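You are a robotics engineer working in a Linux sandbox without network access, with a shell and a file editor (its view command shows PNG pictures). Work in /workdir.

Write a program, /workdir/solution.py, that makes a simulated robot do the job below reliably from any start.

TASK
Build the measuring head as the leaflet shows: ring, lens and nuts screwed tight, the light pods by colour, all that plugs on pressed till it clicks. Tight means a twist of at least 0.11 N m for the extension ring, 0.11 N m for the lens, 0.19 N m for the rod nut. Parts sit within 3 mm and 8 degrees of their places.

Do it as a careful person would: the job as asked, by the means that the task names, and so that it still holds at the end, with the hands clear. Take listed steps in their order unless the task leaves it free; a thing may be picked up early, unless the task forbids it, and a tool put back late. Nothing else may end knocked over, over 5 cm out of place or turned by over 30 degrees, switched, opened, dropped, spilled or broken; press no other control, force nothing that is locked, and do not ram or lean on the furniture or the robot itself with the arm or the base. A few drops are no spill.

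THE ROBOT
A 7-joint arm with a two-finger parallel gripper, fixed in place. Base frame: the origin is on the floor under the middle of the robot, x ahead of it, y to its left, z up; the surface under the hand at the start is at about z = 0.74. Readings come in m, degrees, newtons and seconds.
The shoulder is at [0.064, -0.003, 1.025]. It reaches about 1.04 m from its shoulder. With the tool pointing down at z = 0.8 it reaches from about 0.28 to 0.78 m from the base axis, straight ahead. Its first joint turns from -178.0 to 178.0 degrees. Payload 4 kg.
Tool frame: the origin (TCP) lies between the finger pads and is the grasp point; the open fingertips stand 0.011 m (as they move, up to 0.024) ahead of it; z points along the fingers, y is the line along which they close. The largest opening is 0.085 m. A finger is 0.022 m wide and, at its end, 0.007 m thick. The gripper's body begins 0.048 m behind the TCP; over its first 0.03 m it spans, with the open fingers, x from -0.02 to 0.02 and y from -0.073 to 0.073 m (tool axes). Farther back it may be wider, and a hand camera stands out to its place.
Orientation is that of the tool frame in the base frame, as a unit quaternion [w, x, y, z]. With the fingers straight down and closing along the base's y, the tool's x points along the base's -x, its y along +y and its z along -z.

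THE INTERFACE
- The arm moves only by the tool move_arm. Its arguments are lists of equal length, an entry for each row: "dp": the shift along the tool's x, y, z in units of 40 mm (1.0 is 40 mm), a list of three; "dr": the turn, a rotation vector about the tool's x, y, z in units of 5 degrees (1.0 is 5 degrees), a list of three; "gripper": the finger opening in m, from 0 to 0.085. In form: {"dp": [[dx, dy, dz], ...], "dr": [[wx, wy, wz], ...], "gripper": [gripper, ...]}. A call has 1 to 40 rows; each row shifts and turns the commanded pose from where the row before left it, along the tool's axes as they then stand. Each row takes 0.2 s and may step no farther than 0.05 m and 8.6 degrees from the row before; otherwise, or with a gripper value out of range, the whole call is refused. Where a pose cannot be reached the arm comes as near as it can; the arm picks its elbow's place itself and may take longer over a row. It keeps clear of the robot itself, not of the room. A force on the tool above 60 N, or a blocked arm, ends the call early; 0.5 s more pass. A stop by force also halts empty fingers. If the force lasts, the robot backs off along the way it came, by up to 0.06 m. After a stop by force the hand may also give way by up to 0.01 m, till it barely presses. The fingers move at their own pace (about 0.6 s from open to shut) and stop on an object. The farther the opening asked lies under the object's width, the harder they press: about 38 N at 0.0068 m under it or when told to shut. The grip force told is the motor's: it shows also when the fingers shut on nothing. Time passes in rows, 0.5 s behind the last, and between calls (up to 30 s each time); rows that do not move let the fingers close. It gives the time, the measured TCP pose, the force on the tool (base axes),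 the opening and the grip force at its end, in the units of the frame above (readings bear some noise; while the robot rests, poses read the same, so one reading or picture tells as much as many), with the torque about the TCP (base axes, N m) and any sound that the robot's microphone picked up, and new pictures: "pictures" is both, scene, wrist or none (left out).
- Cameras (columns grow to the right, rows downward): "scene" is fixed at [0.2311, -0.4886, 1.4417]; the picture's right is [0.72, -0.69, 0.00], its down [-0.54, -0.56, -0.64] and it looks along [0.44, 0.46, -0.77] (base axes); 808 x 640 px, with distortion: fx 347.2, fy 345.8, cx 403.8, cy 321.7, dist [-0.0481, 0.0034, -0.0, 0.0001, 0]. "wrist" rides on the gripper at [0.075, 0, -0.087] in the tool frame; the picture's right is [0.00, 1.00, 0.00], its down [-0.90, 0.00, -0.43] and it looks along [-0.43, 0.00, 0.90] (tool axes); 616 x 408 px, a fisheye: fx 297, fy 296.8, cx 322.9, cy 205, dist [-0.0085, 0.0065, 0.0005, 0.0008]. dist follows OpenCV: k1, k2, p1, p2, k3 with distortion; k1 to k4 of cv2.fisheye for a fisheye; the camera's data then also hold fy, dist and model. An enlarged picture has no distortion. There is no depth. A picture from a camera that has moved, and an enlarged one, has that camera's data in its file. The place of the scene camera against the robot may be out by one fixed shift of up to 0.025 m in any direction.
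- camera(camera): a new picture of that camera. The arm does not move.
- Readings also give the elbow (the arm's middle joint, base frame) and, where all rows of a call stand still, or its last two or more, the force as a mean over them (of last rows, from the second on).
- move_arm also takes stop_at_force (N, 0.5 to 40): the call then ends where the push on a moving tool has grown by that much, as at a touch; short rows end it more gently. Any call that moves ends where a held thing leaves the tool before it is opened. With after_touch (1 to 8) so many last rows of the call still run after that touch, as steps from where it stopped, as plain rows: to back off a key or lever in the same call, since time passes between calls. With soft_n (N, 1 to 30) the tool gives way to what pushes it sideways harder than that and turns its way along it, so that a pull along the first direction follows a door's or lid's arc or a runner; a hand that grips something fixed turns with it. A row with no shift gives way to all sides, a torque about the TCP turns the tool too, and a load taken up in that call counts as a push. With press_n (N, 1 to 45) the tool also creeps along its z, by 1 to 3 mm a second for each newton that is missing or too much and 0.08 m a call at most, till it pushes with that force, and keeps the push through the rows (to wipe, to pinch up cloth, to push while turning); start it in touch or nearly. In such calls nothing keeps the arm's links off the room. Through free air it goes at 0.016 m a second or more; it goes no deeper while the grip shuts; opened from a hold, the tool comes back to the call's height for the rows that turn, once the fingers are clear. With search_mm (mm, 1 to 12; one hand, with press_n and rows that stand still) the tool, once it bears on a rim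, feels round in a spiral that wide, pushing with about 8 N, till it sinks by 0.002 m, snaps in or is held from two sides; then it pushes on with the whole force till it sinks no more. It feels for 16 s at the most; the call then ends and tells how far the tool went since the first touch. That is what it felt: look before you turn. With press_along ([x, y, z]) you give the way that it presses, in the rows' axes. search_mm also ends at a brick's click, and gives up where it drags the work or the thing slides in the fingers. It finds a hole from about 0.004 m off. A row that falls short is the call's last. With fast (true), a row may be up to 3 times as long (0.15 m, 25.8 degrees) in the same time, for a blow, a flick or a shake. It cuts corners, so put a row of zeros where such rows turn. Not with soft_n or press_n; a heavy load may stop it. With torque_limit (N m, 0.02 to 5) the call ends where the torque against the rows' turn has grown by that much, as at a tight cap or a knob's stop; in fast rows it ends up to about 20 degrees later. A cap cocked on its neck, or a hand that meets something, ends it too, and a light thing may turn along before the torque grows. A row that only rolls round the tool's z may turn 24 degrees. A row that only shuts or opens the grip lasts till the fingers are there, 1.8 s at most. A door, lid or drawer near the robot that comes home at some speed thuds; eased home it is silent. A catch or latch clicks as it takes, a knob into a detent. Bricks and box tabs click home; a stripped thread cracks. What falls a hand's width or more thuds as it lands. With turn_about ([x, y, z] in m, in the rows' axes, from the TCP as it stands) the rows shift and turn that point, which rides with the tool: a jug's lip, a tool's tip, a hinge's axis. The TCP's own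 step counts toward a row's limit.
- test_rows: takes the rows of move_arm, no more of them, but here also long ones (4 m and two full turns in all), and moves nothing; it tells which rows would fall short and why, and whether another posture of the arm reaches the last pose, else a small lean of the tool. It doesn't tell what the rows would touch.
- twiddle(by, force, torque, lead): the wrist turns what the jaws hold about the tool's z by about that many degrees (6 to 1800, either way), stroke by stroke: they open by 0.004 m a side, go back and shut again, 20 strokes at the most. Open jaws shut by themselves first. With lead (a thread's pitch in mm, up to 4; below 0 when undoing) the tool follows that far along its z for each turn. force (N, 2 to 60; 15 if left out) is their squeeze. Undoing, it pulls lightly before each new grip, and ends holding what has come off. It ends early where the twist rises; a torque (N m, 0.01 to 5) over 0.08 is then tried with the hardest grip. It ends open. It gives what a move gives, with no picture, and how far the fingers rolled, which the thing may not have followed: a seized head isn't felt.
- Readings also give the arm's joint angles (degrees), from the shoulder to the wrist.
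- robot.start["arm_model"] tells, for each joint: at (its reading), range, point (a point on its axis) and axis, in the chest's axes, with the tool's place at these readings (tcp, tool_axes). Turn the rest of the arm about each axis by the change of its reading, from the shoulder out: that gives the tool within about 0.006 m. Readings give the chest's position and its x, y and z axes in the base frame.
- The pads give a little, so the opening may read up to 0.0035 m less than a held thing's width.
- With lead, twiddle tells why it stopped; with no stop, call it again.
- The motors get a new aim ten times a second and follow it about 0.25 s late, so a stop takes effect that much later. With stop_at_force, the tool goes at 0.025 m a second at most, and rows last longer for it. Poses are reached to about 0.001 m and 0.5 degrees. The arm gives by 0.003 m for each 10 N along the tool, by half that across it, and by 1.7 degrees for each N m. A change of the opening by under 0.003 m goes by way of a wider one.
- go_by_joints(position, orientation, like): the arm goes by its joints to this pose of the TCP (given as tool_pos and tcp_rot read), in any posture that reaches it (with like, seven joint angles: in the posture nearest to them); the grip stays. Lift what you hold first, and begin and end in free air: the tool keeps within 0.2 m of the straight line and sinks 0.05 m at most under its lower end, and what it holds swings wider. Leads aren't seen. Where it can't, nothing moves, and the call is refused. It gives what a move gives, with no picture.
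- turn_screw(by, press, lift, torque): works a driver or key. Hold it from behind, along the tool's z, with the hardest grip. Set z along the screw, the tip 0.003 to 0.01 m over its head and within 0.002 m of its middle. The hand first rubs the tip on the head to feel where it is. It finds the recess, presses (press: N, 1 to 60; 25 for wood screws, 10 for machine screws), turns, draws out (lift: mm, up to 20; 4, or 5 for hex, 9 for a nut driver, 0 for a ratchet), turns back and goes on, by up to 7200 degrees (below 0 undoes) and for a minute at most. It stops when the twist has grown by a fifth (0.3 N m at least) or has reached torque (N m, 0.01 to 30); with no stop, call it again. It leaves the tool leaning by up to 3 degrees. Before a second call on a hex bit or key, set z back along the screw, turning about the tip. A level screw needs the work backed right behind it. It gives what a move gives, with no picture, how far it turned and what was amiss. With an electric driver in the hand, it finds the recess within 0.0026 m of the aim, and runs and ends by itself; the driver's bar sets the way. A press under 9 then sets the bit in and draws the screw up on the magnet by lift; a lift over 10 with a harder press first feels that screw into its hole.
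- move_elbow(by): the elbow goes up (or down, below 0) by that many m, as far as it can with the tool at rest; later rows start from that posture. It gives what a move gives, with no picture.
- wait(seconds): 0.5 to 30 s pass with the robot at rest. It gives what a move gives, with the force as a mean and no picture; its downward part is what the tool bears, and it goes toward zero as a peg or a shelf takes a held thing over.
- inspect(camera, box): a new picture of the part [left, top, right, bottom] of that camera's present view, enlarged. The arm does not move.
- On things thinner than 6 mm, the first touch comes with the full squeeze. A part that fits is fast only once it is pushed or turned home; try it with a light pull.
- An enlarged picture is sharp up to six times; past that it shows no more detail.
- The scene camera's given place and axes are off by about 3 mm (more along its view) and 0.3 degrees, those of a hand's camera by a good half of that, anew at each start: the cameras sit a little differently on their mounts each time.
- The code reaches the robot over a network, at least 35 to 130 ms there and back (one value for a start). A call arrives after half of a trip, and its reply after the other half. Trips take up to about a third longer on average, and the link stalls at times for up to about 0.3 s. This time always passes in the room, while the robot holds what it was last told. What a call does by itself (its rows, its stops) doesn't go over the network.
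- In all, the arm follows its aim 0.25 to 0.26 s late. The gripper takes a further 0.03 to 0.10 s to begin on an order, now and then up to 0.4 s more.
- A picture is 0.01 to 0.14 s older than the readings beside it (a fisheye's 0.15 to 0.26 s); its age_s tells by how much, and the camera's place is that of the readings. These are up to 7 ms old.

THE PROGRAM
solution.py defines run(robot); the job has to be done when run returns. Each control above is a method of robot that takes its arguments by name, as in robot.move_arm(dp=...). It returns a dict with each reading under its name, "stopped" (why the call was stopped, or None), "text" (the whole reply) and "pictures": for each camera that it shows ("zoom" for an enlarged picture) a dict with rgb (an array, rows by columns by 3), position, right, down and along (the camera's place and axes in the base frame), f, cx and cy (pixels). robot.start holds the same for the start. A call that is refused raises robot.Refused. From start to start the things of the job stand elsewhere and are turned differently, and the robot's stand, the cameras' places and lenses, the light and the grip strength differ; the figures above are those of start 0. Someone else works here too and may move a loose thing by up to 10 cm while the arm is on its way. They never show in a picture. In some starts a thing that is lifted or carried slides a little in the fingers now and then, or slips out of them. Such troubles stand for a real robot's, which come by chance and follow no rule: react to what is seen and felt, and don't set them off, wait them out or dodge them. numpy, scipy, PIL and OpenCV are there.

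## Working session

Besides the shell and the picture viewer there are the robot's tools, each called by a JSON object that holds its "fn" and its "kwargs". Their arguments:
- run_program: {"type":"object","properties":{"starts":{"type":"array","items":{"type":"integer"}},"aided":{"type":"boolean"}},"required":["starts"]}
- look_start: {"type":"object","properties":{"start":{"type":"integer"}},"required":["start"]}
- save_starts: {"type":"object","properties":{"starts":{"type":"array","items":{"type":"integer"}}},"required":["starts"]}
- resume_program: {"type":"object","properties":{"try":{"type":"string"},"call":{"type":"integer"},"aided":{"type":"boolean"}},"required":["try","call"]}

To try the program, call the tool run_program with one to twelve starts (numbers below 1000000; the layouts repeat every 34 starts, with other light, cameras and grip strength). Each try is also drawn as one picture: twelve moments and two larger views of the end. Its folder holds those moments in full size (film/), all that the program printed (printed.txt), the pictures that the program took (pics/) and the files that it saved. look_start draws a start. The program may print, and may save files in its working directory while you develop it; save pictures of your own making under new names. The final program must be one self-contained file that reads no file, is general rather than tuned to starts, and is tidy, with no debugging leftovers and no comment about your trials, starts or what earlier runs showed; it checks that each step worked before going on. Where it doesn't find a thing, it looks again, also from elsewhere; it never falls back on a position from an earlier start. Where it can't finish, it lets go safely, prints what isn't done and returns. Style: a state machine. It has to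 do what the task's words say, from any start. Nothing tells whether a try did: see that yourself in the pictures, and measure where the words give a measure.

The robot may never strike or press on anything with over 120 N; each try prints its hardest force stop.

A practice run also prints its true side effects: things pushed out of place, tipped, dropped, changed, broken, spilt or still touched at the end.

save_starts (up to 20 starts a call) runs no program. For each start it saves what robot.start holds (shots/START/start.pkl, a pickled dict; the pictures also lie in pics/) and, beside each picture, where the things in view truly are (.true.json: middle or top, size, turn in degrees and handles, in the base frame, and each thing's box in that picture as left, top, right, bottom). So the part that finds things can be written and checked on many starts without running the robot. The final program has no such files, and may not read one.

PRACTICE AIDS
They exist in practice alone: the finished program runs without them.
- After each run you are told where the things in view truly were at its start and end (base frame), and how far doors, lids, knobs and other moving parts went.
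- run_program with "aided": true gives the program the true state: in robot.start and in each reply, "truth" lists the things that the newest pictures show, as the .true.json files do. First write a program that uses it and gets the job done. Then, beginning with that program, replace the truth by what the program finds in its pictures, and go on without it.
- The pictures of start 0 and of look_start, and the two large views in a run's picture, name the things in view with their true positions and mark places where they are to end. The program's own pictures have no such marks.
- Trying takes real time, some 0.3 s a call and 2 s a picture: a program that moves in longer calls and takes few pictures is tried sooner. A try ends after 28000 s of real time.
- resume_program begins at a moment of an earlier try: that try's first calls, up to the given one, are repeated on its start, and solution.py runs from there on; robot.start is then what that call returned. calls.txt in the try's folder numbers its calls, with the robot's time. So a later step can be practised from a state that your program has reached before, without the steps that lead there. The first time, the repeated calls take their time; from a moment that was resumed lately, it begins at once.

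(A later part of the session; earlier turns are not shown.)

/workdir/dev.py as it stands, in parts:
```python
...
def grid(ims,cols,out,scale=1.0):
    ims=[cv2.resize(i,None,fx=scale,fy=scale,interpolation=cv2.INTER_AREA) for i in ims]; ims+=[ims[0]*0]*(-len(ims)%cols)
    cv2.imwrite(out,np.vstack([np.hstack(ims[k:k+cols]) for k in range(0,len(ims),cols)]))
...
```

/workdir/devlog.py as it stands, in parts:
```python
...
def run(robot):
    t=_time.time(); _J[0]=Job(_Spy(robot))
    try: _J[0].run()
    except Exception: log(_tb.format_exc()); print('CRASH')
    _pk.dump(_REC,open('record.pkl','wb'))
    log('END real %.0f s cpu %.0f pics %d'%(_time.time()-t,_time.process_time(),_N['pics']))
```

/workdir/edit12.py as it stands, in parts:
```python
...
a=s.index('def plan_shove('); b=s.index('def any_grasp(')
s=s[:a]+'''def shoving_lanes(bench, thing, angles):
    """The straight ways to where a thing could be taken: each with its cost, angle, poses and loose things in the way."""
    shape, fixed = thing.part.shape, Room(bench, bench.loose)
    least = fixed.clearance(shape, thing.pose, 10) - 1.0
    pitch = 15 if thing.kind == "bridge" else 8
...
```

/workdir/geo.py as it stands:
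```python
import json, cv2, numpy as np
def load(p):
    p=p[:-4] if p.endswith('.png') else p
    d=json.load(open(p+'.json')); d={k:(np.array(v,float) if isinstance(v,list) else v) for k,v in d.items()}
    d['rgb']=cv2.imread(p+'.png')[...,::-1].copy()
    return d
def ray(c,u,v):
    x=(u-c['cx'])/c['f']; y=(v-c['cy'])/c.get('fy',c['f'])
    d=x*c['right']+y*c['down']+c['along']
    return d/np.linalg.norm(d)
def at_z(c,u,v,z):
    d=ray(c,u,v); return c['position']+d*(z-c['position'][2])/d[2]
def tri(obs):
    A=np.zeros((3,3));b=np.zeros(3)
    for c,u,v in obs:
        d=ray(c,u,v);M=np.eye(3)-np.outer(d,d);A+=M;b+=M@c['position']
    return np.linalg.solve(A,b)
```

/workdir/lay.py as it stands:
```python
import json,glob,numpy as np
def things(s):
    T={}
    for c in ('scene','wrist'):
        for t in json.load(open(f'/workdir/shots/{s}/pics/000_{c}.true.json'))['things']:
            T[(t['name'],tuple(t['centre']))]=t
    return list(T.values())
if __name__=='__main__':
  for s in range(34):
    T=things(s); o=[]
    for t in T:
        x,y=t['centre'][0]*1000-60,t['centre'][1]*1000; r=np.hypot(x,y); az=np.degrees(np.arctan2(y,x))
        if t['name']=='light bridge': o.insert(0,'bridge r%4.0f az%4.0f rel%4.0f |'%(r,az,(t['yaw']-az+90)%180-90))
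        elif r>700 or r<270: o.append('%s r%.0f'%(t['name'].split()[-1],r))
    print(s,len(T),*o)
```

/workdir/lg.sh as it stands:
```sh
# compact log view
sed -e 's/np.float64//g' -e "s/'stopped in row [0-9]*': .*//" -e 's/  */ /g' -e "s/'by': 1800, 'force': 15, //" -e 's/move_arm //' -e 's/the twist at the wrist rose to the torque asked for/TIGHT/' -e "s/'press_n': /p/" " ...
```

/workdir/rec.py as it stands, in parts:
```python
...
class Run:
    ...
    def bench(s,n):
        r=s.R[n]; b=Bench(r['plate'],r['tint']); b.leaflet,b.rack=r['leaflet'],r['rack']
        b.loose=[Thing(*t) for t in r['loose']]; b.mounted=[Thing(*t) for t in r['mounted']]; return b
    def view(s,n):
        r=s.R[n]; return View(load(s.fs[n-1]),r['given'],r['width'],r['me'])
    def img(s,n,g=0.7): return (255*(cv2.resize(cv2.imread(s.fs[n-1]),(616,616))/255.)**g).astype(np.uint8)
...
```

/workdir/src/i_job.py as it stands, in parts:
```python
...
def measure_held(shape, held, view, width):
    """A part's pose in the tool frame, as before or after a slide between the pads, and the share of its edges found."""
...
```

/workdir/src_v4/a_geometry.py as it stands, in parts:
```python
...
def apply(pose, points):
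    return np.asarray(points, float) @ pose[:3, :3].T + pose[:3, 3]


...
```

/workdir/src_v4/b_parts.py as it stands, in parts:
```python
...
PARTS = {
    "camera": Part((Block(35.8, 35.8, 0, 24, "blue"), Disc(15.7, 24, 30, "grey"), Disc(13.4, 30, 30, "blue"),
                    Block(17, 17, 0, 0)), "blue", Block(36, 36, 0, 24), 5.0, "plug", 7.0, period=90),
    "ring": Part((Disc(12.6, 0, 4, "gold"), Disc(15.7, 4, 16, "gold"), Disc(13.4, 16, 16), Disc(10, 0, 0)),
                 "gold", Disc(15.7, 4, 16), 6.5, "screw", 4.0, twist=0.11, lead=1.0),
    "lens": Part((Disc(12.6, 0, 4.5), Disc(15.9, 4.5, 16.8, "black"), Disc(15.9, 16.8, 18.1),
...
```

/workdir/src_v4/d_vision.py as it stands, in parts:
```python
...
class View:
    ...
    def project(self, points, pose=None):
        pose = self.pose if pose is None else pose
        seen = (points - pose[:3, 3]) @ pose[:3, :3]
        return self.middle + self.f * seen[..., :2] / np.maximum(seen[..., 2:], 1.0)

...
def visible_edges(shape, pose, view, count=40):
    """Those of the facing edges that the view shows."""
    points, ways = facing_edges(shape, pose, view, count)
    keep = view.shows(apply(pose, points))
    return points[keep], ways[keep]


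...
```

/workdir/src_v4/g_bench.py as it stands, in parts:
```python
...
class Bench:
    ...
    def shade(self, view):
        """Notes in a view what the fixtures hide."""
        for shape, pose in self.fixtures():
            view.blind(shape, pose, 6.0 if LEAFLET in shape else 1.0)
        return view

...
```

{"fn": "run_program", "kwargs": {"starts": [156,170,172,173,174,176,177,178,179,203], "aided": true}}

```text
start 156: the program ran to its end; ended at 1196 s after 489 calls; force stops 0; side effects: none; picture: runs/027_start156/film.png
truly, at the start (base frame, m): spacer tube middle [0.271, 0.559, 0.785], turned -44.0 degrees; spacer tube middle [0.304, 0.527, 0.785], turned -44.0 degrees; light bridge middle [0.838, 0.145, 0.748], turned 142.0 degrees; camera middle [0.582, 0.636, 0.755], turned 82.0 degrees; extension ring middle [0.213, 0.404, 0.748], turned -123.0 degrees; lens middle [0.216, 0.486, 0.758], turned 128.0 degrees; filter middle [0.377, 0.27, 0.745], turned -155.0 degrees; line laser middle [0.602, 0.361, 0.761], turned 30.0 degrees; line laser middle [0.596, 0.247, 0.773], turned 173.0 degrees; light driver middle [0.52, 0.396, 0.749], turned 2.0 degrees; rod nut middle [0.679, 0.24, 0.747], turned -63.0 degrees; rod nut middle [0.759, 0.062, 0.747], turned -36.0 degrees; light pod middle [0.7, -0.013, 0.747], turned -13.0 degrees; light pod middle [0.492, 0.198, 0.747], turned 136.0 degrees; light pod middle [0.678, -0.046, 0.747], turned -140.0 degrees; light pod middle [0.554, 0.032, 0.747], turned -31.0 degrees
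truly, at the end (base frame, m): spacer tube middle [0.621, 0.225, 0.787], turned -105.0 degrees; spacer tube middle [0.505, 0.341, 0.787], turned -75.0 degrees; light bridge middle [0.556, 0.277, 0.83], turned -45.0 degrees; camera middle [0.557, 0.277, 0.767], turned -45.0 degrees; extension ring middle [0.557, 0.277, 0.786], turned -167.0 degrees; lens middle [0.557, 0.277, 0.809], turned 84.0 degrees; filter middle [0.557, 0.277, 0.827], turned -169.0 degrees; line laser middle [0.488, 0.281, 0.773], turned 29.0 degrees; line laser middle [0.561, 0.208, 0.773], turned -106.0 degrees; light driver middle [0.525, 0.245, 0.761], turned -45.0 degrees; rod nut middle [0.505, 0.341, 0.839], turned -73.0 degrees; rod nut middle [0.621, 0.225, 0.839], turned -50.0 degrees; light pod middle [0.521, 0.288, 0.84], turned 18.0 degrees; light pod middle [0.568, 0.242, 0.84], turned 136.0 degrees; light pod middle [0.592, 0.266, 0.84], turned -155.0 degrees; light pod middle [0.545, 0.312, 0.84], turned -16.0 degrees
The measuring head is built.

start 170: the program ran to its end; ended at 1560 s after 703 calls; force stops 0; side effects: none; picture: runs/027_start170/film.png
truly, at the start (base frame, m): spacer tube middle [0.521, 0.317, 0.785], turned -86.0 degrees; spacer tube middle [0.524, 0.272, 0.785], turned -86.0 degrees; light bridge middle [0.576, -0.453, 0.748], turned -166.0 degrees; camera middle [0.33, 0.151, 0.755], turned -12.0 degrees; extension ring middle [0.398, 0.178, 0.748], turned -105.0 degrees; lens middle [0.439, 0.249, 0.758], turned 175.0 degrees; filter middle [0.603, 0.329, 0.745], turned 21.0 degrees; line laser middle [0.345, 0.248, 0.761], turned 81.0 degrees; line laser middle [0.339, 0.203, 0.761], turned -81.0 degrees; light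 driver middle [0.449, 0.105, 0.749], turned -130.0 degrees; rod nut middle [0.574, -0.182, 0.747], turned 161.0 degrees; rod nut middle [0.595, -0.251, 0.747], turned -102.0 degrees; light pod middle [0.549, -0.267, 0.747], turned -11.0 degrees; light pod middle [0.376, -0.149, 0.747], turned 65.0 degrees; light pod middle [0.456, -0.327, 0.747], turned -91.0 degrees; light pod middle [0.515, -0.197, 0.747], turned -108.0 degrees
truly, at the end (base frame, m): spacer tube middle [0.498, -0.13, 0.787], turned -126.0 degrees; light bridge middle [0.491, -0.047, 0.83], turned -90.0 degrees; camera middle [0.49, -0.048, 0.767], turned -90.0 degrees; lens middle [0.49, -0.048, 0.809], turned 146.0 degrees; filter middle [0.49, -0.048, 0.827], turned -12.0 degrees; line laser middle [0.444, -0.1, 0.773], turned 35.0 degrees; line laser middle [0.444, 0.004, 0.773], turned -108.0 degrees; light driver middle [0.444, -0.048, 0.761], turned -90.0 degrees; rod nut middle [0.498, 0.034, 0.839], turned 149.0 degrees; rod nut middle [0.498, -0.13, 0.839], turned -113.0 degrees; light pod middle [0.474, -0.014, 0.84], turned 19.0 degrees; light pod middle [0.474, -0.08, 0.84], turned 81.0 degrees; light pod middle [0.508, -0.08, 0.84], turned -70.0 degrees; light pod middle [0.508, -0.014, 0.84], turned -93.0 degrees; leaflet middle [0.737, -0.119, 0.873], turned -90.0 degrees; peg board middle [0.526, 0.249, 0.749], turned -86.0 degrees
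The measuring head is built.

start 172: the program ran to its end; ended at 1204 s after 467 calls; force stops 0; side effects: none; picture: runs/027_start172/film.png
truly, at the start (base frame, m): spacer tube middle [0.616, 0.175, 0.785], turned -102.0 degrees; spacer tube middle [0.606, 0.13, 0.785], turned -102.0 degrees; light bridge middle [0.671, -0.535, 0.748], turned 102.0 degrees; camera middle [0.301, 0.0, 0.755], turned 54.0 degrees; extension ring middle [0.371, -0.09, 0.748], turned 135.0 degrees; lens middle [0.503, 0.091, 0.758], turned -9.0 degrees; filter middle [0.575, -0.129, 0.745], turned 162.0 degrees; line laser middle [0.482, 0.017, 0.761], turned 178.0 degrees; line laser middle [0.392, -0.206, 0.761], turned -52.0 degrees; light driver middle [0.475, -0.019, 0.749], turned 168.0 degrees; rod nut middle [0.401, -0.269, 0.747], turned -115.0 degrees; rod nut middle [0.519, -0.393, 0.747], turned -28.0 degrees; light pod middle [0.355, -0.473, 0.747], turned 109.0 degrees; light pod middle [0.352, -0.36, 0.747], turned -112.0 degrees; light pod middle [0.498, -0.451, 0.747], turned 11.0 degrees; light pod middle [0.582, -0.291, 0.747], turned 28.0 degrees
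truly, at the end (base frame, m): spacer tube middle [0.498, -0.281, 0.787], turned -147.0 degrees; spacer tube middle [0.498, -0.116, 0.787], turned -132.0 degrees; light bridge middle [0.49, -0.199, 0.83], turned -90.0 degrees; camera middle [0.49, -0.198, 0.767], turned 90.0 degrees; extension ring middle [0.49, -0.198, 0.786], turned -176.0 degrees; lens middle [0.49, -0.198, 0.809], turned -54.0 degrees; filter middle [0.49, -0.198, 0.827], turned 147.0 degrees; line laser middle [0.444, -0.25, 0.773], turned 178.0 degrees; line laser middle [0.444, -0.146, 0.773], turned -37.0 degrees; light driver middle [0.444, -0.198, 0.761], turned 90.0 degrees; rod nut middle [0.498, -0.116, 0.839], turned -153.0 degrees; rod nut middle [0.498, -0.28, 0.839], turned -42.0 degrees; light pod middle [0.473, -0.166, 0.84], turned 154.0 degrees; light pod middle [0.473, -0.232, 0.84], turned -98.0 degrees; light pod middle [0.507, -0.232, 0.84], turned 11.0 degrees; light pod middle [0.507, -0.166, 0.84], turned 43.0 degrees
The measuring head is built.

start 173: the program ran to its end; ended at 1126 s after 386 calls; force stops 0; side effects: none; picture: runs/027_start173/film.png
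truly, at the start (base frame, m): spacer tube middle [0.659, 0.141, 0.785], turned -90.0 degrees; spacer tube middle [0.659, 0.095, 0.785], turned -90.0 degrees; light bridge middle [0.698, -0.41, 0.748], turned 98.0 degrees; camera middle [0.514, 0.141, 0.755], turned 106.0 degrees; extension ring middle [0.378, 0.176, 0.748], turned -122.0 degrees; lens middle [0.387, 0.251, 0.758], turned -93.0 degrees; filter middle [0.575, 0.031, 0.745], turned -99.0 degrees; line laser middle [0.595, 0.204, 0.761], turned 27.0 degrees; line laser middle [0.445, 0.031, 0.761], turned -161.0 degrees; light driver middle [0.639, -0.15, 0.749], turned 72.0 degrees; rod nut middle [0.476, -0.315, 0.747], turned -29.0 degrees; rod nut middle [0.563, -0.438, 0.747], turned 167.0 degrees; light pod middle [0.39, -0.394, 0.747], turned -146.0 degrees; light pod middle [0.522, -0.248, 0.747], turned -119.0 degrees; light pod middle [0.518, -0.47, 0.747], turned -107.0 degrees; light pod middle [0.36, -0.327, 0.747], turned -46.0 degrees
truly, at the end (base frame, m): spacer tube middle [0.548, -0.18, 0.787], turned -120.0 degrees; spacer tube middle [0.548, -0.016, 0.787], turned -105.0 degrees; light bridge middle [0.54, -0.098, 0.83], turned -90.0 degrees; camera middle [0.54, -0.098, 0.767], turned 90.0 degrees; extension ring middle [0.54, -0.098, 0.786], turned -166.0 degrees; lens middle [0.54, -0.098, 0.809], turned -155.0 degrees; filter middle [0.54, -0.098, 0.827], turned 171.0 degrees; line laser middle [0.494, -0.15, 0.773], turned 12.0 degrees; line laser middle [0.494, -0.046, 0.773], turned -162.0 degrees; light driver middle [0.494, -0.098, 0.761], turned 90.0 degrees; rod nut middle [0.548, -0.016, 0.839], turned -20.0 degrees; rod nut middle [0.548, -0.18, 0.839], turned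 175.0 degrees; light pod middle [0.523, -0.065, 0.84], turned -116.0 degrees; light pod middle [0.523, -0.131, 0.84], turned -45.0 degrees; light pod middle [0.557, -0.131, 0.84], turned -76.0 degrees; light pod middle [0.557, -0.065, 0.84], turned -31.0 degrees
The measuring head is built.

start 174: the program ran to its end; ended at 1317 s after 484 calls; force stops 0; side effects: none; picture: runs/027_start174/film.png
truly, at the start (base frame, m): spacer tube middle [0.55, 0.076, 0.785], turned -59.0 degrees; spacer tube middle [0.574, 0.037, 0.785], turned -59.0 degrees; light bridge middle [0.583, -0.521, 0.748], turned 70.0 degrees; camera middle [0.601, -0.142, 0.755], turned -76.0 degrees; extension ring middle [0.433, 0.021, 0.748], turned -166.0 degrees; lens middle [0.436, 0.152, 0.758], turned 12.0 degrees; filter middle [0.62, 0.174, 0.745], turned 99.0 degrees; line laser middle [0.748, 0.078, 0.761], turned -67.0 degrees; line laser middle [0.528, -0.3, 0.761], turned 60.0 degrees; light driver middle [0.366, 0.138, 0.749], turned 166.0 degrees; rod nut middle [0.558, -0.237, 0.747], turned -74.0 degrees; rod nut middle [0.404, -0.469, 0.747], turned -112.0 degrees; light pod middle [0.306, -0.327, 0.747], turned -65.0 degrees; light pod middle [0.397, -0.308, 0.747], turned 96.0 degrees; light pod middle [0.349, -0.434, 0.747], turned -45.0 degrees; light pod middle [0.42, -0.394, 0.747], turned 118.0 degrees
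truly, at the end (base frame, m): spacer tube middle [0.498, -0.23, 0.787], turned -104.0 degrees; light bridge middle [0.49, -0.148, 0.83], turned -90.0 degrees; camera middle [0.49, -0.148, 0.767], turned -90.0 degrees; extension ring middle [0.49, -0.148, 0.786], turned 179.0 degrees; lens middle [0.49, -0.148, 0.809], turned -18.0 degrees; filter middle [0.49, -0.148, 0.827], turned 69.0 degrees; line laser middle [0.444, -0.096, 0.773], turned -174.0 degrees; line laser middle [0.444, -0.2, 0.773], turned 99.0 degrees; light driver middle [0.444, -0.148, 0.761], turned 90.0 degrees; rod nut middle [0.498, -0.066, 0.839], turned -114.0 degrees; rod nut middle [0.498, -0.23, 0.839], turned -107.0 degrees; light pod middle [0.473, -0.115, 0.84], turned -20.0 degrees; light pod middle [0.473, -0.181, 0.84], turned 105.0 degrees; light pod middle [0.507, -0.181, 0.84], turned 0.0 degrees; light pod middle [0.507, -0.115, 0.84], turned 152.0 degrees; peg board middle [0.586, 0.017, 0.749], turned -59.0 degrees
The measuring head is built.

start 176: the program ran to its end; ended at 1132 s after 444 calls; force stops 0; side effects: none; picture: runs/027_start176/film.png
truly, at the start (base frame, m): spacer tube middle [0.338, 0.6, 0.785], turned -49.0 degrees; spacer tube middle [0.368, 0.565, 0.785], turned -49.0 degrees; light bridge middle [0.757, 0.194, 0.748], turned -85.0 degrees; camera middle [0.536, 0.555, 0.755], turned 107.0 degrees; extension ring middle [0.183, 0.409, 0.748], turned -157.0 degrees; lens middle [0.323, 0.497, 0.758], turned -85.0 degrees; filter middle [0.365, 0.263, 0.745], turned -126.0 degrees; line laser middle [0.334, 0.399, 0.761], turned 40.0 degrees; line laser middle [0.558, 0.408, 0.761], turned -49.0 degrees; light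 driver middle [0.186, 0.598, 0.749], turned -38.0 degrees; rod nut middle [0.556, 0.182, 0.747], turned 95.0 degrees; rod nut middle [0.664, 0.077, 0.747], turned -78.0 degrees; light pod middle [0.597, 0.214, 0.747], turned -144.0 degrees; light pod middle [0.461, 0.139, 0.747], turned -165.0 degrees; light pod middle [0.631, -0.007, 0.747], turned -47.0 degrees; light pod middle [0.56, 0.111, 0.747], turned -60.0 degrees
truly, at the end (base frame, m): spacer tube middle [0.55, 0.296, 0.787], turned -78.0 degrees; spacer tube middle [0.434, 0.412, 0.787], turned -64.0 degrees; light bridge middle [0.487, 0.348, 0.83], turned -45.0 degrees; camera middle [0.486, 0.348, 0.767], turned 134.0 degrees; extension ring middle [0.486, 0.348, 0.786], turned 173.0 degrees; lens middle [0.486, 0.348, 0.809], turned -99.0 degrees; filter middle [0.486, 0.348, 0.827], turned -126.0 degrees; line laser middle [0.417, 0.352, 0.773], turned 25.0 degrees; line laser middle [0.491, 0.279, 0.773], turned -49.0 degrees; light driver middle [0.454, 0.315, 0.761], turned -45.0 degrees; rod nut middle [0.434, 0.412, 0.839], turned 96.0 degrees; rod nut middle [0.55, 0.296, 0.839], turned -71.0 degrees; light pod middle [0.451, 0.359, 0.84], turned -114.0 degrees; light pod middle [0.498, 0.313, 0.84], turned -150.0 degrees; light pod middle [0.522, 0.337, 0.84], turned -47.0 degrees; light pod middle [0.475, 0.383, 0.84], turned -46.0 degrees
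The measuring head is built.

start 177: the program ran to its end; ended at 1602 s after 456 calls; force stops 1, the hardest at 60 N; side effects: none; picture: runs/027_start177/film.png
truly, at the start (base frame, m): spacer tube middle [0.283, 0.604, 0.785], turned -62.0 degrees; spacer tube middle [0.305, 0.563, 0.785], turned -62.0 degrees; light bridge middle [0.774, 0.13, 0.748], turned 129.0 degrees; camera middle [0.459, 0.119, 0.755], turned -129.0 degrees; extension ring middle [0.153, 0.451, 0.748], turned 57.0 degrees; lens middle [0.1, 0.636, 0.758], turned -37.0 degrees; filter middle [0.342, 0.249, 0.745], turned -168.0 degrees; line laser middle [0.283, 0.711, 0.761], turned 112.0 degrees; line laser middle [0.28, 0.442, 0.761], turned 163.0 degrees; light driver middle [0.396, 0.696, 0.749], turned 157.0 degrees; rod nut middle [0.601, 0.164, 0.747], turned -91.0 degrees; rod nut middle [0.518, 0.071, 0.747], turned 8.0 degrees; light pod middle [0.43, 0.048, 0.747], turned -5.0 degrees; light pod middle [0.517, 0.134, 0.747], turned 117.0 degrees; light pod middle [0.54, 0.019, 0.747], turned 5.0 degrees; light pod middle [0.582, 0.084, 0.747], turned -56.0 degrees
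truly, at the end (base frame, m): spacer tube middle [0.399, 0.376, 0.787], turned -76.0 degrees; light bridge middle [0.45, 0.313, 0.83], turned -45.0 degrees; camera middle [0.451, 0.313, 0.768], turned -135.0 degrees; lens middle [0.451, 0.313, 0.81], turned -80.0 degrees; filter middle [0.451, 0.313, 0.828], turned -168.0 degrees; line laser middle [0.455, 0.243, 0.773], turned 87.0 degrees; line laser middle [0.382, 0.317, 0.773], turned 148.0 degrees; light driver middle [0.419, 0.28, 0.761], turned 135.0 degrees; rod nut middle [0.399, 0.376, 0.839], turned -81.0 degrees; rod nut middle [0.515, 0.26, 0.839], turned 171.0 degrees; light pod middle [0.415, 0.324, 0.84], turned 39.0 degrees; light pod middle [0.462, 0.277, 0.84], turned 132.0 degrees; light pod middle [0.486, 0.301, 0.84], turned 37.0 degrees; light pod middle [0.439, 0.348, 0.84], turned -57.0 degrees; leaflet middle [0.65, 0.476, 0.873], turned -41.0 degrees; peg board middle [0.315, 0.543, 0.749], turned -61.0 degrees
The measuring head is built.

start 178: the program ran to its end; ended at 1847 s after 932 calls; force stops 0; side effects: none; picture: runs/027_start178/film.png
truly, at the start (base frame, m): spacer tube middle [0.281, 0.543, 0.785], turned -58.0 degrees; spacer tube middle [0.305, 0.504, 0.785], turned -58.0 degrees; light bridge middle [0.851, 0.07, 0.748], turned -99.0 degrees; camera middle [0.465, 0.111, 0.755], turned -151.0 degrees; extension ring middle [0.098, 0.395, 0.748], turned 22.0 degrees; lens middle [0.124, 0.575, 0.758], turned -63.0 degrees; filter middle [0.284, 0.255, 0.745], turned -29.0 degrees; line laser middle [0.201, 0.368, 0.761], turned 118.0 degrees; line laser middle [0.483, 0.323, 0.773], turned -100.0 degrees; light driver middle [0.388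, 0.753, 0.749], turned -125.0 degrees; rod nut middle [0.599, 0.27, 0.747], turned -79.0 degrees; rod nut middle [0.717, 0.092, 0.747], turned 61.0 degrees; light pod middle [0.521, 0.082, 0.747], turned 38.0 degrees; light pod middle [0.473, 0.017, 0.747], turned 11.0 degrees; light pod middle [0.584, -0.058, 0.747], turned 123.0 degrees; light pod middle [0.545, -0.032, 0.747], turned -78.0 degrees
truly, at the end (base frame, m): spacer tube middle [0.281, 0.543, 0.785], turned -58.0 degrees; spacer tube middle [0.305, 0.504, 0.785], turned -58.0 degrees; light bridge middle [0.851, 0.07, 0.748], turned -99.0 degrees; camera middle [0.486, 0.277, 0.767], turned -135.0 degrees; extension ring middle [0.433, 0.111, 0.748], turned -67.0 degrees; lens middle [0.124, 0.575, 0.758], turned -63.0 degrees; filter middle [0.284, 0.255, 0.745], turned -29.0 degrees; line laser middle [0.201, 0.368, 0.761], turned 118.0 degrees; line laser middle [0.191, 0.451, 0.747], turned 29.0 degrees; light driver middle [0.388, 0.753, 0.749], turned -125.0 degrees; rod nut middle [0.599, 0.27, 0.747], turned -79.0 degrees; rod nut middle [0.717, 0.092, 0.747], turned 61.0 degrees; light pod middle [0.521, 0.082, 0.747], turned 38.0 degrees; light pod middle [0.473, 0.017, 0.747], turned 11.0 degrees; light pod middle [0.584, -0.058, 0.747], turned 123.0 degrees; light pod middle [0.545, -0.032, 0.747], turned -78.0 degrees
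Not done: ring, lens, filter, driver, laser, laser, tube, tube, bridge, nut, nut, white pod, blue pod, green pod, red pod

start 179: the program ran to its end; ended at 1113 s after 423 calls; force stops 0; side effects: none; picture: runs/027_start179/film.png
truly, at the start (base frame, m): spacer tube middle [0.486, 0.519, 0.785], turned -49.0 degrees; spacer tube middle [0.517, 0.484, 0.785], turned -49.0 degrees; light bridge middle [0.735, 0.251, 0.748], turned -37.0 degrees; camera middle [0.582, 0.117, 0.755], turned -67.0 degrees; extension ring middle [0.397, 0.182, 0.748], turned 129.0 degrees; lens middle [0.252, 0.384, 0.758], turned 27.0 degrees; filter middle [0.444, 0.559, 0.745], turned -144.0 degrees; line laser middle [0.629, 0.39, 0.761], turned -151.0 degrees; line laser middle [0.6, 0.366, 0.761], turned -31.0 degrees; light driver middle [0.272, 0.443, 0.749], turned -53.0 degrees; rod nut middle [0.683, 0.124, 0.747], turned -41.0 degrees; rod nut middle [0.773, 0.086, 0.747], turned 143.0 degrees; light pod middle [0.721, -0.004, 0.747], turned 124.0 degrees; light pod middle [0.642, 0.094, 0.747], turned 64.0 degrees; light pod middle [0.869, -0.039, 0.747], turned -85.0 degrees; light pod middle [0.523, 0.04, 0.747], turned 100.0 degrees
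truly, at the end (base frame, m): spacer tube middle [0.621, 0.225, 0.787], turned -79.0 degrees; spacer tube middle [0.505, 0.34, 0.787], turned -64.0 degrees; light bridge middle [0.557, 0.277, 0.83], turned -45.0 degrees; camera middle [0.557, 0.277, 0.767], turned 45.0 degrees; extension ring middle [0.557, 0.277, 0.786], turned 129.0 degrees; lens middle [0.557, 0.277, 0.809], turned 2.0 degrees; filter middle [0.557, 0.277, 0.827], turned 139.0 degrees; line laser middle [0.561, 0.208, 0.773], turned -137.0 degrees; line laser middle [0.488, 0.281, 0.773], turned -30.0 degrees; light driver middle [0.525, 0.245, 0.761], turned -45.0 degrees; rod nut middle [0.505, 0.341, 0.839], turned -49.0 degrees; rod nut middle [0.621, 0.225, 0.839], turned 130.0 degrees; light pod middle [0.522, 0.289, 0.84], turned 154.0 degrees; light pod middle [0.568, 0.242, 0.84], turned 79.0 degrees; light pod middle [0.592, 0.266, 0.84], turned -45.0 degrees; light pod middle [0.546, 0.313, 0.84], turned 115.0 degrees
The measuring head is built.

start 203: the program ran to its end; ended at 1167 s after 447 calls; force stops 0; side effects: none; picture: runs/027_start203/film.png
truly, at the start (base frame, m): spacer tube middle [0.391, 0.57, 0.785], turned -37.0 degrees; spacer tube middle [0.428, 0.543, 0.785], turned -37.0 degrees; light bridge middle [0.84, -0.01, 0.748], turned 174.0 degrees; camera middle [0.353, 0.344, 0.755], turned -52.0 degrees; extension ring middle [0.148, 0.399, 0.748], turned -61.0 degrees; lens middle [0.129, 0.467, 0.758], turned -32.0 degrees; filter middle [0.265, 0.384, 0.745], turned 121.0 degrees; line laser middle [0.55, 0.232, 0.773], turned -161.0 degrees; line laser middle [0.604, 0.312, 0.761], turned -74.0 degrees; light driver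 middle [0.394, 0.199, 0.749], turned -4.0 degrees; rod nut middle [0.684, 0.191, 0.747], turned -153.0 degrees; rod nut middle [0.675, 0.069, 0.747], turned -131.0 degrees; light pod middle [0.597, 0.039, 0.747], turned -129.0 degrees; light pod middle [0.524, 0.075, 0.747], turned 49.0 degrees; light pod middle [0.64, -0.106, 0.747], turned 147.0 degrees; light pod middle [0.425, 0.043, 0.747], turned -168.0 degrees
truly, at the end (base frame, m): spacer tube middle [0.585, 0.19, 0.787], turned -83.0 degrees; spacer tube middle [0.47, 0.305, 0.787], turned -67.0 degrees; light bridge middle [0.521, 0.242, 0.83], turned -45.0 degrees; camera middle [0.522, 0.242, 0.767], turned -45.0 degrees; extension ring middle [0.522, 0.242, 0.786], turned -106.0 degrees; lens middle [0.522, 0.242, 0.809], turned -76.0 degrees; filter middle [0.522, 0.242, 0.827], turned 83.0 degrees; line laser middle [0.526, 0.173, 0.773], turned -116.0 degrees; line laser middle [0.453, 0.246, 0.773], turned -74.0 degrees; light driver middle [0.489, 0.209, 0.761], turned -45.0 degrees; rod nut middle [0.469, 0.306, 0.839], turned -163.0 degrees; rod nut middle [0.585, 0.19, 0.839], turned -140.0 degrees; light pod middle [0.486, 0.253, 0.84], turned -99.0 degrees; light pod middle [0.532, 0.207, 0.84], turned 64.0 degrees; light pod middle [0.556, 0.231, 0.84], turned -168.0 degrees; light pod middle [0.51, 0.277, 0.84], turned -153.0 degrees
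The measuring head is built.
```

```bash
cd /workdir; sh lg.sh runs/027_start178/log.txt 230 | sed -n 1,140p
```

```text
 0 c0 SURVEY e0
 15 c19 find_plate pic12 0.66
 15 c19 find_leaflet pic12 0.48
 15 c19 TAKE_STOCK e0
 42 c28 calibrate pic18 (array([486.33, 277.08, 740. ]), (-44.72), 0.76, array([ 1.71, 1.44, -1.21, 0.22, -0.41, -0.25]))
 42 c28 pic18 new [('tube', [-334.0, 44.0, 10.0], 0, 0.7), ('tube', [-289.0, 33.0, 10.0], 0, 0.66), ('bridge', [402.0, 108.0, 0.0], 0, 0.61), ('camera', [100.0, -134.0, 0.0], 0, 0.62), ('lens', [-467.0, -44.0, 0.0], 0, 0.7), ('fil
 58 c30 GRASP laser stand r531 az37 z794 roll-7 tilt0 e1
 61 c32 measure_resting pic20 laser moved [-0.07 -0.66] share 0.59 TRUE-EST [0.5 1.7 0.2] tilt 0 yaw -100.0
 71 c38 measure_held pic21 change [-13.13 -0.04 12.95] turn [ -0.11 -31.52 -0.03] share 0.41 TRUE-EST [ 3. 14.5 13. ] tilt 1 yaw -50.0
 76 c42 measure_held pic23 change [-12.14 0.26 11.66] turn [-0.14 -2.19 -0.11] share 0.59 TRUE-EST [-4.3 7.5 34.7] tilt 31 yaw -5.0
 80 c46 measure_held pic25 change [0.02 0.25 0.09] turn [-0.13 -0.19 -0.11] share 0.56 TRUE-EST [-4.7 6.5 35.5] tilt 33 yaw -5.0
 80 c47 SET_DOWN laser roll46 tilt33 j[41, 28, -19, 116, -46, 30, 102] e3
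 86 c49 {p4.0} off [-1. 0.1 -5.2] F [0.07, 0.05, -0.42] w 14.0 37.9 
 95 c55 GRASP camera mount r420 az15 z769 roll13 tilt0 e4
 98 c57 measure_resting pic29 camera moved [-0.23 -0.71] share 0.70 TRUE-EST [-0.1 2.2 0. ] tilt 0 yaw -151.0
 106 c63 measure_held pic30 change [-4.71 0.12 9.88] turn [-0.09 4.32 0.04] share 0.53 TRUE-EST [ 4.7 4.2 10. ] tilt 0 yaw -135.0
 109 c67 measure_held pic32 change [-0.05 0.03 0.12] turn [-0.04 0.07 -0. ] share 0.51 TRUE-EST [ 4.8 5.3 10. ] tilt 4 yaw -135.0
 109 c68 INSERT camera roll12 tilt4 j[49, 43, 28, 84, -20, 63, 28] e5
 117 c75 measure_held pic34 change [-0.05 -0.03 0.12] turn [-0.07 0.03 0.01] share 0.49 TRUE-EST [5.2 5.2 9.5] tilt 4 yaw -135.0
 120 c76 {p9.096} off [ 0.2 0.8 -3.5] F [-0.53, -0.28, 3.07] w 36.0 37.4 
 121 c77 {p15.917999999999997} off [ 0.7 1.1 -3.5] F [-3.05, -1.42, 14.26] w 36.0 37.6 
 138 c78 {p22.74, 'search_mm': 3} off [ 2.6 4.5 -3.4] F [-0.38, -0.03, 7.45] w 36.0 37.1 {'the tool went since the first touch': [0.0016, 0.0032, 0.0]}
 139 c79 {p22.74} off [ 3.1 4.9 -3.4] F [-2.62, -4.58, 19.61] w 36.0 38.4 
 143 c83 measure_seated pic35 off [ 0.05 -0.17 6.88] share 0.13 TRUE-EST [11.7 10.9 4. ] tilt 15 yaw -135.0
 143 c83 SEARCH camera e5
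 148 c85 truth pic36 camera [([1.0, 16.0, 31.0], 15)]
 148 c85 pic36 new [('camera', [1.0, 14.0, 42.0], 180, 0.4)] gone [] missing []
 155 c87 GRASP camera lay r529 az33 z780 roll10 tilt30 e6
 158 c90 measure_resting pic38 camera moved [ 0.35 -0.77] share 0.33 TRUE-EST [0.5 1.8 4. ] tilt 15 yaw -135.0
 158 c90 EXAMINE camera e6
 171 c97 identify pic41 camera lead [ 1. 15. 27.] ('REFUTED', [([1.0, 16.0, 31.0], 15)])
 171 c97 SEARCH camera e6
 200 c99 truth pic42 camera [([1.0, 16.0, 31.0], 15)]
 200 c99 SEARCH camera e6
 206 c101 truth pic43 camera [([1.0, 16.0, 31.0], 15)]
 206 c101 SEARCH camera e6
 208 c103 truth pic44 camera [([1.0, 16.0, 31.0], 15)]
 208 c103 SEARCH camera e6
 211 c105 truth pic45 camera [([1.0, 16.0, 31.0], 15)]
 211 c105 SEARCH camera e6
 214 c107 truth pic46 camera [([1.0, 16.0, 31.0], 15)]
 214 c107 pic46 new [('camera', [25.0, 17.0, 30.0], 90, 0.25)] gone [] missing []
 218 c109 GRASP camera lay r542 az31 z780 roll16 tilt0 e7
 222 c111 measure_resting pic48 camera moved [-3.31 1.54] share 0.15 TRUE-EST [-24.5 3.5 1.1] tilt 15 yaw -135.0
 222 c111 EXAMINE camera e7
 234 c118 identify pic51 camera lead [24. 32. 30.] [([1.0, 15.0, 31.0], 15, 'TRUE-EST [ 0.3 1.3 -0.4] tilt 15 yaw -135.0')]
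 261 c120 GRASP camera mount r526 az33 z785 roll13 tilt15 e8
 265 c123 measure_resting pic53 camera moved [-0.05 -0.21] share 0.72 TRUE-EST [ 0.3 1.6 -0.4] tilt 15 yaw -135.0
 272 c129 measure_held pic54 change [-4.99 0.11 9.57] turn [ 0.16 4.09 -0.28] share 0.51 TRUE-EST [4.7 4.6 9.9] tilt 0 yaw -135.0
 274 c133 measure_held pic56 change [-8.63 -0.05 -0.98] turn [ -0.02 -33.37 -0. ] share 0.51 TRUE-EST [11.4 11. 7.9] tilt 4 yaw -135.0
 281 c137 measure_held pic58 change [ 0.05 0.11 -0.25] turn [ 0.2 -0.89 -0.37] share 0.47 TRUE-EST [ 6.9 -3.7 15.2] tilt 29 yaw 150.0
 281 c138 SET_DOWN camera roll-40 tilt29 j[48, 41, 41, 104, -7, 24, -44] e10
 287 c140 {p4.0} off [ 0.2 -0.1 -7.6] F [0.03, 0.32, -1.09] w 36.0 37.9 
 291 c144 FORGET pic60 camera 0.1
 291 c144 pic60 new [('camera', [238.0, -36.0, 0.0], 0, 0.59)] gone [] missing []
 294 c146 GRASP camera mount r577 az8 z769 roll-37 tilt0 e11
 297 c149 measure_resting pic62 camera moved [-0.76 -0.8 ] share 0.70 TRUE-EST [1.5 0.8 0. ] tilt 0 yaw 150.0
 307 c154 measure_held pic63 change [0.55 0.05 0.17] turn [ 0.06 0.45 -0.1 ] share 0.44 TRUE-EST [ 0.3 0.9 -1.6] tilt 0 yaw -135.0
 307 c155 INSERT camera roll12 tilt0 j[33, 38, 1, 90, -1, 52, 13] e11
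 313 c159 measure_held pic65 change [ 0.1 -0.06 -0.12] turn [ 0.09 0.09 -0.11] share 0.49 TRUE-EST [ 0.2 -0.1 -2.1] tilt 1 yaw -135.0
 316 c160 {p9.048} off [-0.3 -0.2 2.2] F [-1.53, -1.16, 4.86] w 35.9 37.7 {'heard': 'snap'}
 320 c164 measure_seated pic66 off [-0.75 0.09 0.72] share 0.36 TRUE-EST [-0.3 -0.1 0. ] tilt 0 yaw -135.0
 324 c166 FORGET pic67 laser 0.1
 324 c166 pic67 new [('laser', [-351.0, -78.0, 7.0], 90, 0.49)] gone [] missing []
 324 c166 GRASP ring mount r397 az84 z770 roll6 tilt0 e1
 329 c169 measure_resting pic68 ring moved [ 0.21 -0.34] share 0.88 TRUE-EST [-1.2 0.5 0. ] tilt 0 yaw 22.0
 339 c177 measure_held pic69 change [-3.22 0.1 4.62] turn [-0.06 -8.05 -0.01] share 0.32 TRUE-EST [3.2 1.8 4.4] tilt 0 yaw -39.0
 339 c177 DROP_OFF e1
 348 c181 {p3.0} off [ -55.4 -170.3 -37.6] F [-0.34, -0.28, 1.39] w 31.5 37.4 
 351 c184 SEARCH ring e2
 357 c187 truth pic70 ring [([81.0, -159.0, 8.0], 0)]
 357 c187 pic70 new [('ring', [81.0, -159.0, 0.0], 0, 0.57)] gone [] missing []
 357 c187 EXAMINE ring e2
 366 c193 identify pic73 ring lead [ 81. -159. 8.] [([82.0, -159.0, 8.0], 1, 'TRUE-EST [-0.5 0.5 0.3] tilt 0 yaw -53.0')]
 376 c195 GRASP ring mount r387 az16 z770 roll-1 tilt0 e3
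 380 c197 measure_resting pic75 ring moved [-1.42 -1.06] share 0.59 TRUE-EST [1.4 2.1 0.3] tilt 0 yaw -53.0
 388 c204 measure_held pic76 change [ 4.94 0.26 -7.54] turn [ 0.04 -0.1 0.04] share 0.35 TRUE-EST [-3.1 -1.8 -7.1] tilt 1 yaw -39.0
 391 c206 {} off [-0. -0.7 81.4] F [-0.04, -0.01, -0.18] w 0.1 24.8 {'stopped': 'stopped in row 8: the held thing left the tool; the commanded pose is now the measured one', 'heard': 'thud', 
 391 c206 STOPPED in carry stopped in row 8: the held thing left the tool; the commanded pose is now the measured one [425.7 104.9 844.1] [13.0, 26.0, -3.8, 116.7, 3.0, 36.3, 1.4]
 391 c206 RECOVER e4
 394 c208 SEARCH ring e5
 398 c210 truth pic78 ring [([73.0, -139.0, 8.0], 0)]
 398 c210 pic78 new [('ring', [74.0, -138.0, 0.0], 0, 0.57)] gone [] missing []
 398 c210 EXAMINE ring e5
 407 c216 identify pic81 ring lead [ 74. -138. 8.] [([74.0, -138.0, 9.0], 1, 'TRUE-EST [-0.8 -0.6 -0.6] tilt 0 yaw -53.0')]
 418 c218 GRASP ring mount r402 az18 z771 roll-3 tilt0 e6
 422 c220 measure_resting pic83 ring moved [-0.06 -0.64] share 0.67 TRUE-EST [-0.2 1.1 -0.6] tilt 0 yaw -53.0
 430 c227 measure_held pic84 change [ 5.24 -0.05 -8.12] turn [ 0.02 -0.02 -0.01] share 0.36 TRUE-EST [-4.7 -2.5 -8.6] tilt 1 yaw -39.0
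 433 c230 measure_held pic86 change [ 0.19 -0.02 -0.17] turn [ 0.02 0. -0. ] share 0.30 TRUE-EST [-5.1 -2. -8.9] tilt 1 yaw -49.0
 433 c230 DROP_OFF e7
 440 c233 {} off [3.1 2.3 8.9] F [0.6, -0.2, 0.7] w 31.8 37.3 {'stopped': "stopped in row 4: the force on the tool changed by as much as was asked; the commanded pose now lies on the row's line, as far along as the tool got", 
 442 c234 {p3.0} off [3.3 2.4 8.9] F [-0.63, -0.42, 2.1] w 31.8 37.7 
 444 c237 SEARCH ring e8
 450 c240 truth pic87 ring [([78.0, -160.0, 8.0], 0)]
 450 c240 pic87 new [('ring', [79.0, -161.0, 0.0], 0, 0.61)] gone [] missing []
 450 c240 EXAMINE ring e8
 460 c246 identify pic90 ring lead [ 79. -161. 8.] ('REFUTED', [([78.0, -160.0, 8.0], 0)])
 460 c246 SEARCH ring e8
 468 c248 truth pic91 ring [([78.0, -160.0, 8.0], 0)]
 468 c248 SEARCH ring e8
 470 c250 truth pic92 ring [([78.0, -160.0, 8.0], 0)]
 470 c250 SEARCH ring e8
 473 c252 truth pic93 ring [([78.0, -160.0, 8.0], 0)]
 473 c252 EXAMINE ring e8
 483 c258 identify pic96 ring lead [410. 26. 24.] ('REFUTED', [([78.0, -160.0, 8.0], 0)])
 483 c258 SEARCH ring e8
 495 c260 truth pic97 ring [([78.0, -160.0, 8.0], 0)]
 495 c260 SEARCH ring e8
 498 c262 truth pic98 ring [([78.0, -160.0, 8.0], 0)]
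 498 c262 EXAMINE ring e8
 508 c268 identify pic101 ring lead [369. 91. 22.] ('REFUTED', [([78.0, -160.0, 8.0], 0)])
 508 c268 SEARCH ring e8
 520 c270 truth pic102 ring [([78.0, -160.0, 8.0], 0)]
 520 c270 SEARCH ring e8
 523 c272 truth pic103 ring [([78.0, -160.0, 8.0], 0)]
 523 c272 SEARCH ring e8
 529 c274 truth pic104 ring [([78.0, -160.0, 8.0], 0)]
 529 c274 SEARCH ring e8
 532 c276 truth pic105 ring [([78.0, -160.0, 8.0], 0)]
 532 c276 EXAMINE ring e8
 542 c282 identify pic108 ring lead [331. 158. 22.] ('REFUTED', [([78.0, -160.0, 8.0], 0)])
 542 c282 SEARCH ring e8
 554 c284 truth pic109 ring [([78.0, -160.0, 8.0], 0)]
 554 c284 SEARCH ring e8
 559 c286 truth pic110 ring [([78.0, -160.0, 8.0], 0)]
 559 c286 SEARCH ring e8
 563 c288 truth pic111 ring [([78.0, -160.0, 8.0], 0)]
 563 c288 SEARCH ring e8
 569 c290 truth pic112 ring [([78.0, -160.0, 8.0], 0)]
 569 c290 SEARCH ring e8
 574 c292 truth pic113 ring [([78.0, -160.0, 8.0], 0)]
 574 c292 SEARCH ring e8
 576 c294 truth pic114 ring [([78.0, -160.0, 8.0], 0)]
 576 c294 SEARCH ring e8
 584 c296 truth pic115 ring [([78.0, -160.0, 8.0], 0)]
 584 c296 SEARCH ring e8
 586 c298 truth pic116 ring [([78.0, -160.0, 8.0], 0)]
 586 c298 SEARCH ring e8
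 589 c300 truth pic117 ring [([78.0, -160.0, 8.0], 0)]
 589 c300 SEARCH ring e8
```

```bash
cd /workdir; cat rec.py; ls runs/027_start178/pics | head -5; ls runs/027_start178/pics | wc -l; cat sheet.py
```

```text
from dev import *
class Run:
    def __init__(s,run):
        s.d=f'/workdir/runs/{run}'; s.R={r['pic']:r for r in pickle.load(open(s.d+'/record.pkl','rb'))}
        s.fs=sorted(glob.glob(s.d+'/pics/*zoom.png'),key=lambda f:int(f.split('/')[-1].split('_')[0]))
    def bench(s,n):
        r=s.R[n]; b=Bench(r['plate'],r['tint']); b.leaflet,b.rack=r['leaflet'],r['rack']
        b.loose=[Thing(*t) for t in r['loose']]; b.mounted=[Thing(*t) for t in r['mounted']]; return b
    def view(s,n):
        r=s.R[n]; return View(load(s.fs[n-1]),r['given'],r['width'],r['me'])
    def img(s,n,g=0.7): return (255*(cv2.resize(cv2.imread(s.fs[n-1]),(616,616))/255.)**g).astype(np.uint8)
    def truth(s,n,name=None):
        r=s.R[n]; return [(NAMES.get(t['name']),np.round(apply(inverse(r['plate']),np.array(t['centre'])*1000),1).tolist(),t['tilt'],t['yaw']) for t in r['truth'] if name is None or NAMES.get(t['name'])==name]
def show(items,cols=4,scale=0.6,out='/workdir/v/a.png'):
    ims=[]
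    for run,n in items:
        im=Run(run).img(n); cv2.putText(im,f'{run[-8:]} {n}',(8,28),0,0.9,(0,255,255),2); ims.append(im)
    grid(ims,cols,out,scale)
000_scene.json
000_scene.png
000_wrist.json
000_wrist.png
003_zoom.json
754
import sys, cv2, numpy as np
def sheet(files, cols, out, scale=1.0, crop=None):
    ims=[]
    for f in files:
        im=cv2.imread(f)
        if crop: im=im[crop[1]:crop[3],crop[0]:crop[2]]
        if scale!=1: im=cv2.resize(im,None,fx=scale,fy=scale,interpolation=cv2.INTER_AREA if scale<1 else cv2.INTER_CUBIC)
        im=im.copy()
        cv2.putText(im,f[-34:],(4,14),cv2.FONT_HERSHEY_SIMPLEX,0.45,(0,255,255),1)
        ims.append(im)
    h=max(i.shape[0] for i in ims); w=max(i.shape[1] for i in ims)
    rows=(len(ims)+cols-1)//cols
    S=np.zeros((rows*h,cols*w,3),np.uint8)
    for k,i in enumerate(ims):
        S[(k//cols)*h:(k//cols)*h+i.shape[0],(k%cols)*w:(k%cols)*w+i.shape[1]]=i
    cv2.imwrite(out,S)
if __name__=='__main__':
    sheet(sys.argv[4:],int(sys.argv[2]),sys.argv[1],float(sys.argv[3]))
```

```bash
cd /workdir; cat dev.py; cat > h1.py <<'E'
from rec import *
import sys
def overlay(im,view,shape,pose,col):
    p,_=visible_edges(shape,pose,view,60)
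    sc=616/view.rgb.shape[1]
    for u,v in view.project(apply(pose,p))*sc: cv2.circle(im,(int(round(u)),int(round(v))),1,col,-1)
def heldpic(run,n):
    R=Run(run); r=R.R[n]; v=R.bench(n).shade(R.view(n)); kind,held,w=r['held']; sh=PARTS[kind].shape
    im=R.img(n); overlay(im,v,sh,v.tool@held,(0,255,0))
    h,s=measure_held(sh,held,v,w); overlay(im,v,sh,v.tool@h,(0,0,255))
    cv2.putText(im,f'{run[-8:]} {n} {s:.2f}',(8,28),0,0.9,(0,255,255),2); return im
if __name__=='__main__':
    grid([heldpic(sys.argv[1],int(n)) for n in sys.argv[2:]],3,'/workdir/v/a.png',0.85)
E
export OMP_NUM_THREADS=1; python h1.py 027_start178 21 30 69 76 63 54
```

```text
import glob, json, pickle, sys, time
exec(''.join(open(f).read() for f in sorted(glob.glob('/workdir/src/[a-z]_*.py'))))
from geo import load
np.set_printoptions(suppress=True,precision=2,linewidth=170)
def overlay(view,things,gamma=0.7,count=30):
    im=(255*(view.rgb[...,::-1]/255.)**gamma).astype(np.uint8).copy()
    for shape,pose in things:
        P,_=visible_edges(shape,pose,view,count)
        for p in view.project(apply(pose,P)): cv2.circle(im,(int(p[0]*16),int(p[1]*16)),18,(255,0,255),-1,cv2.LINE_AA,4)
    return im
def grid(ims,cols,out,scale=1.0):
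    ims=[cv2.resize(i,None,fx=scale,fy=scale,interpolation=cv2.INTER_AREA) for i in ims]; ims+=[ims[0]*0]*(-len(ims)%cols)
    cv2.imwrite(out,np.vstack([np.hstack(ims[k:k+cols]) for k in range(0,len(ims),cols)]))
from lay import things as lay_things
NAMES={'camera':'camera','extension ring':'ring','lens':'lens','filter':'filter','line laser':'laser','light driver':'driver','spacer tube':'tube','rod nut':'nut','light pod':'pod','light bridge':'bridge'}
def view_of(f,opening=85,me=np.zeros(6)):
    p=load(f); return View(p,camera_pose(p),opening,me)
def views_of(d): return [view_of(f) for f in sorted(glob.glob(d+'/pics/*zoom.png'))]
def truth_of(s):
    return [(NAMES[t['name']],standing(1000*t['centre'][0],1000*t['centre'][1],1000*t['foot_top_z'][0],t['yaw']),t['tilt']) for t in lay_things(s%34)]
SURV=[34,35,39,42,45,48,51,55,58,63,65]
```

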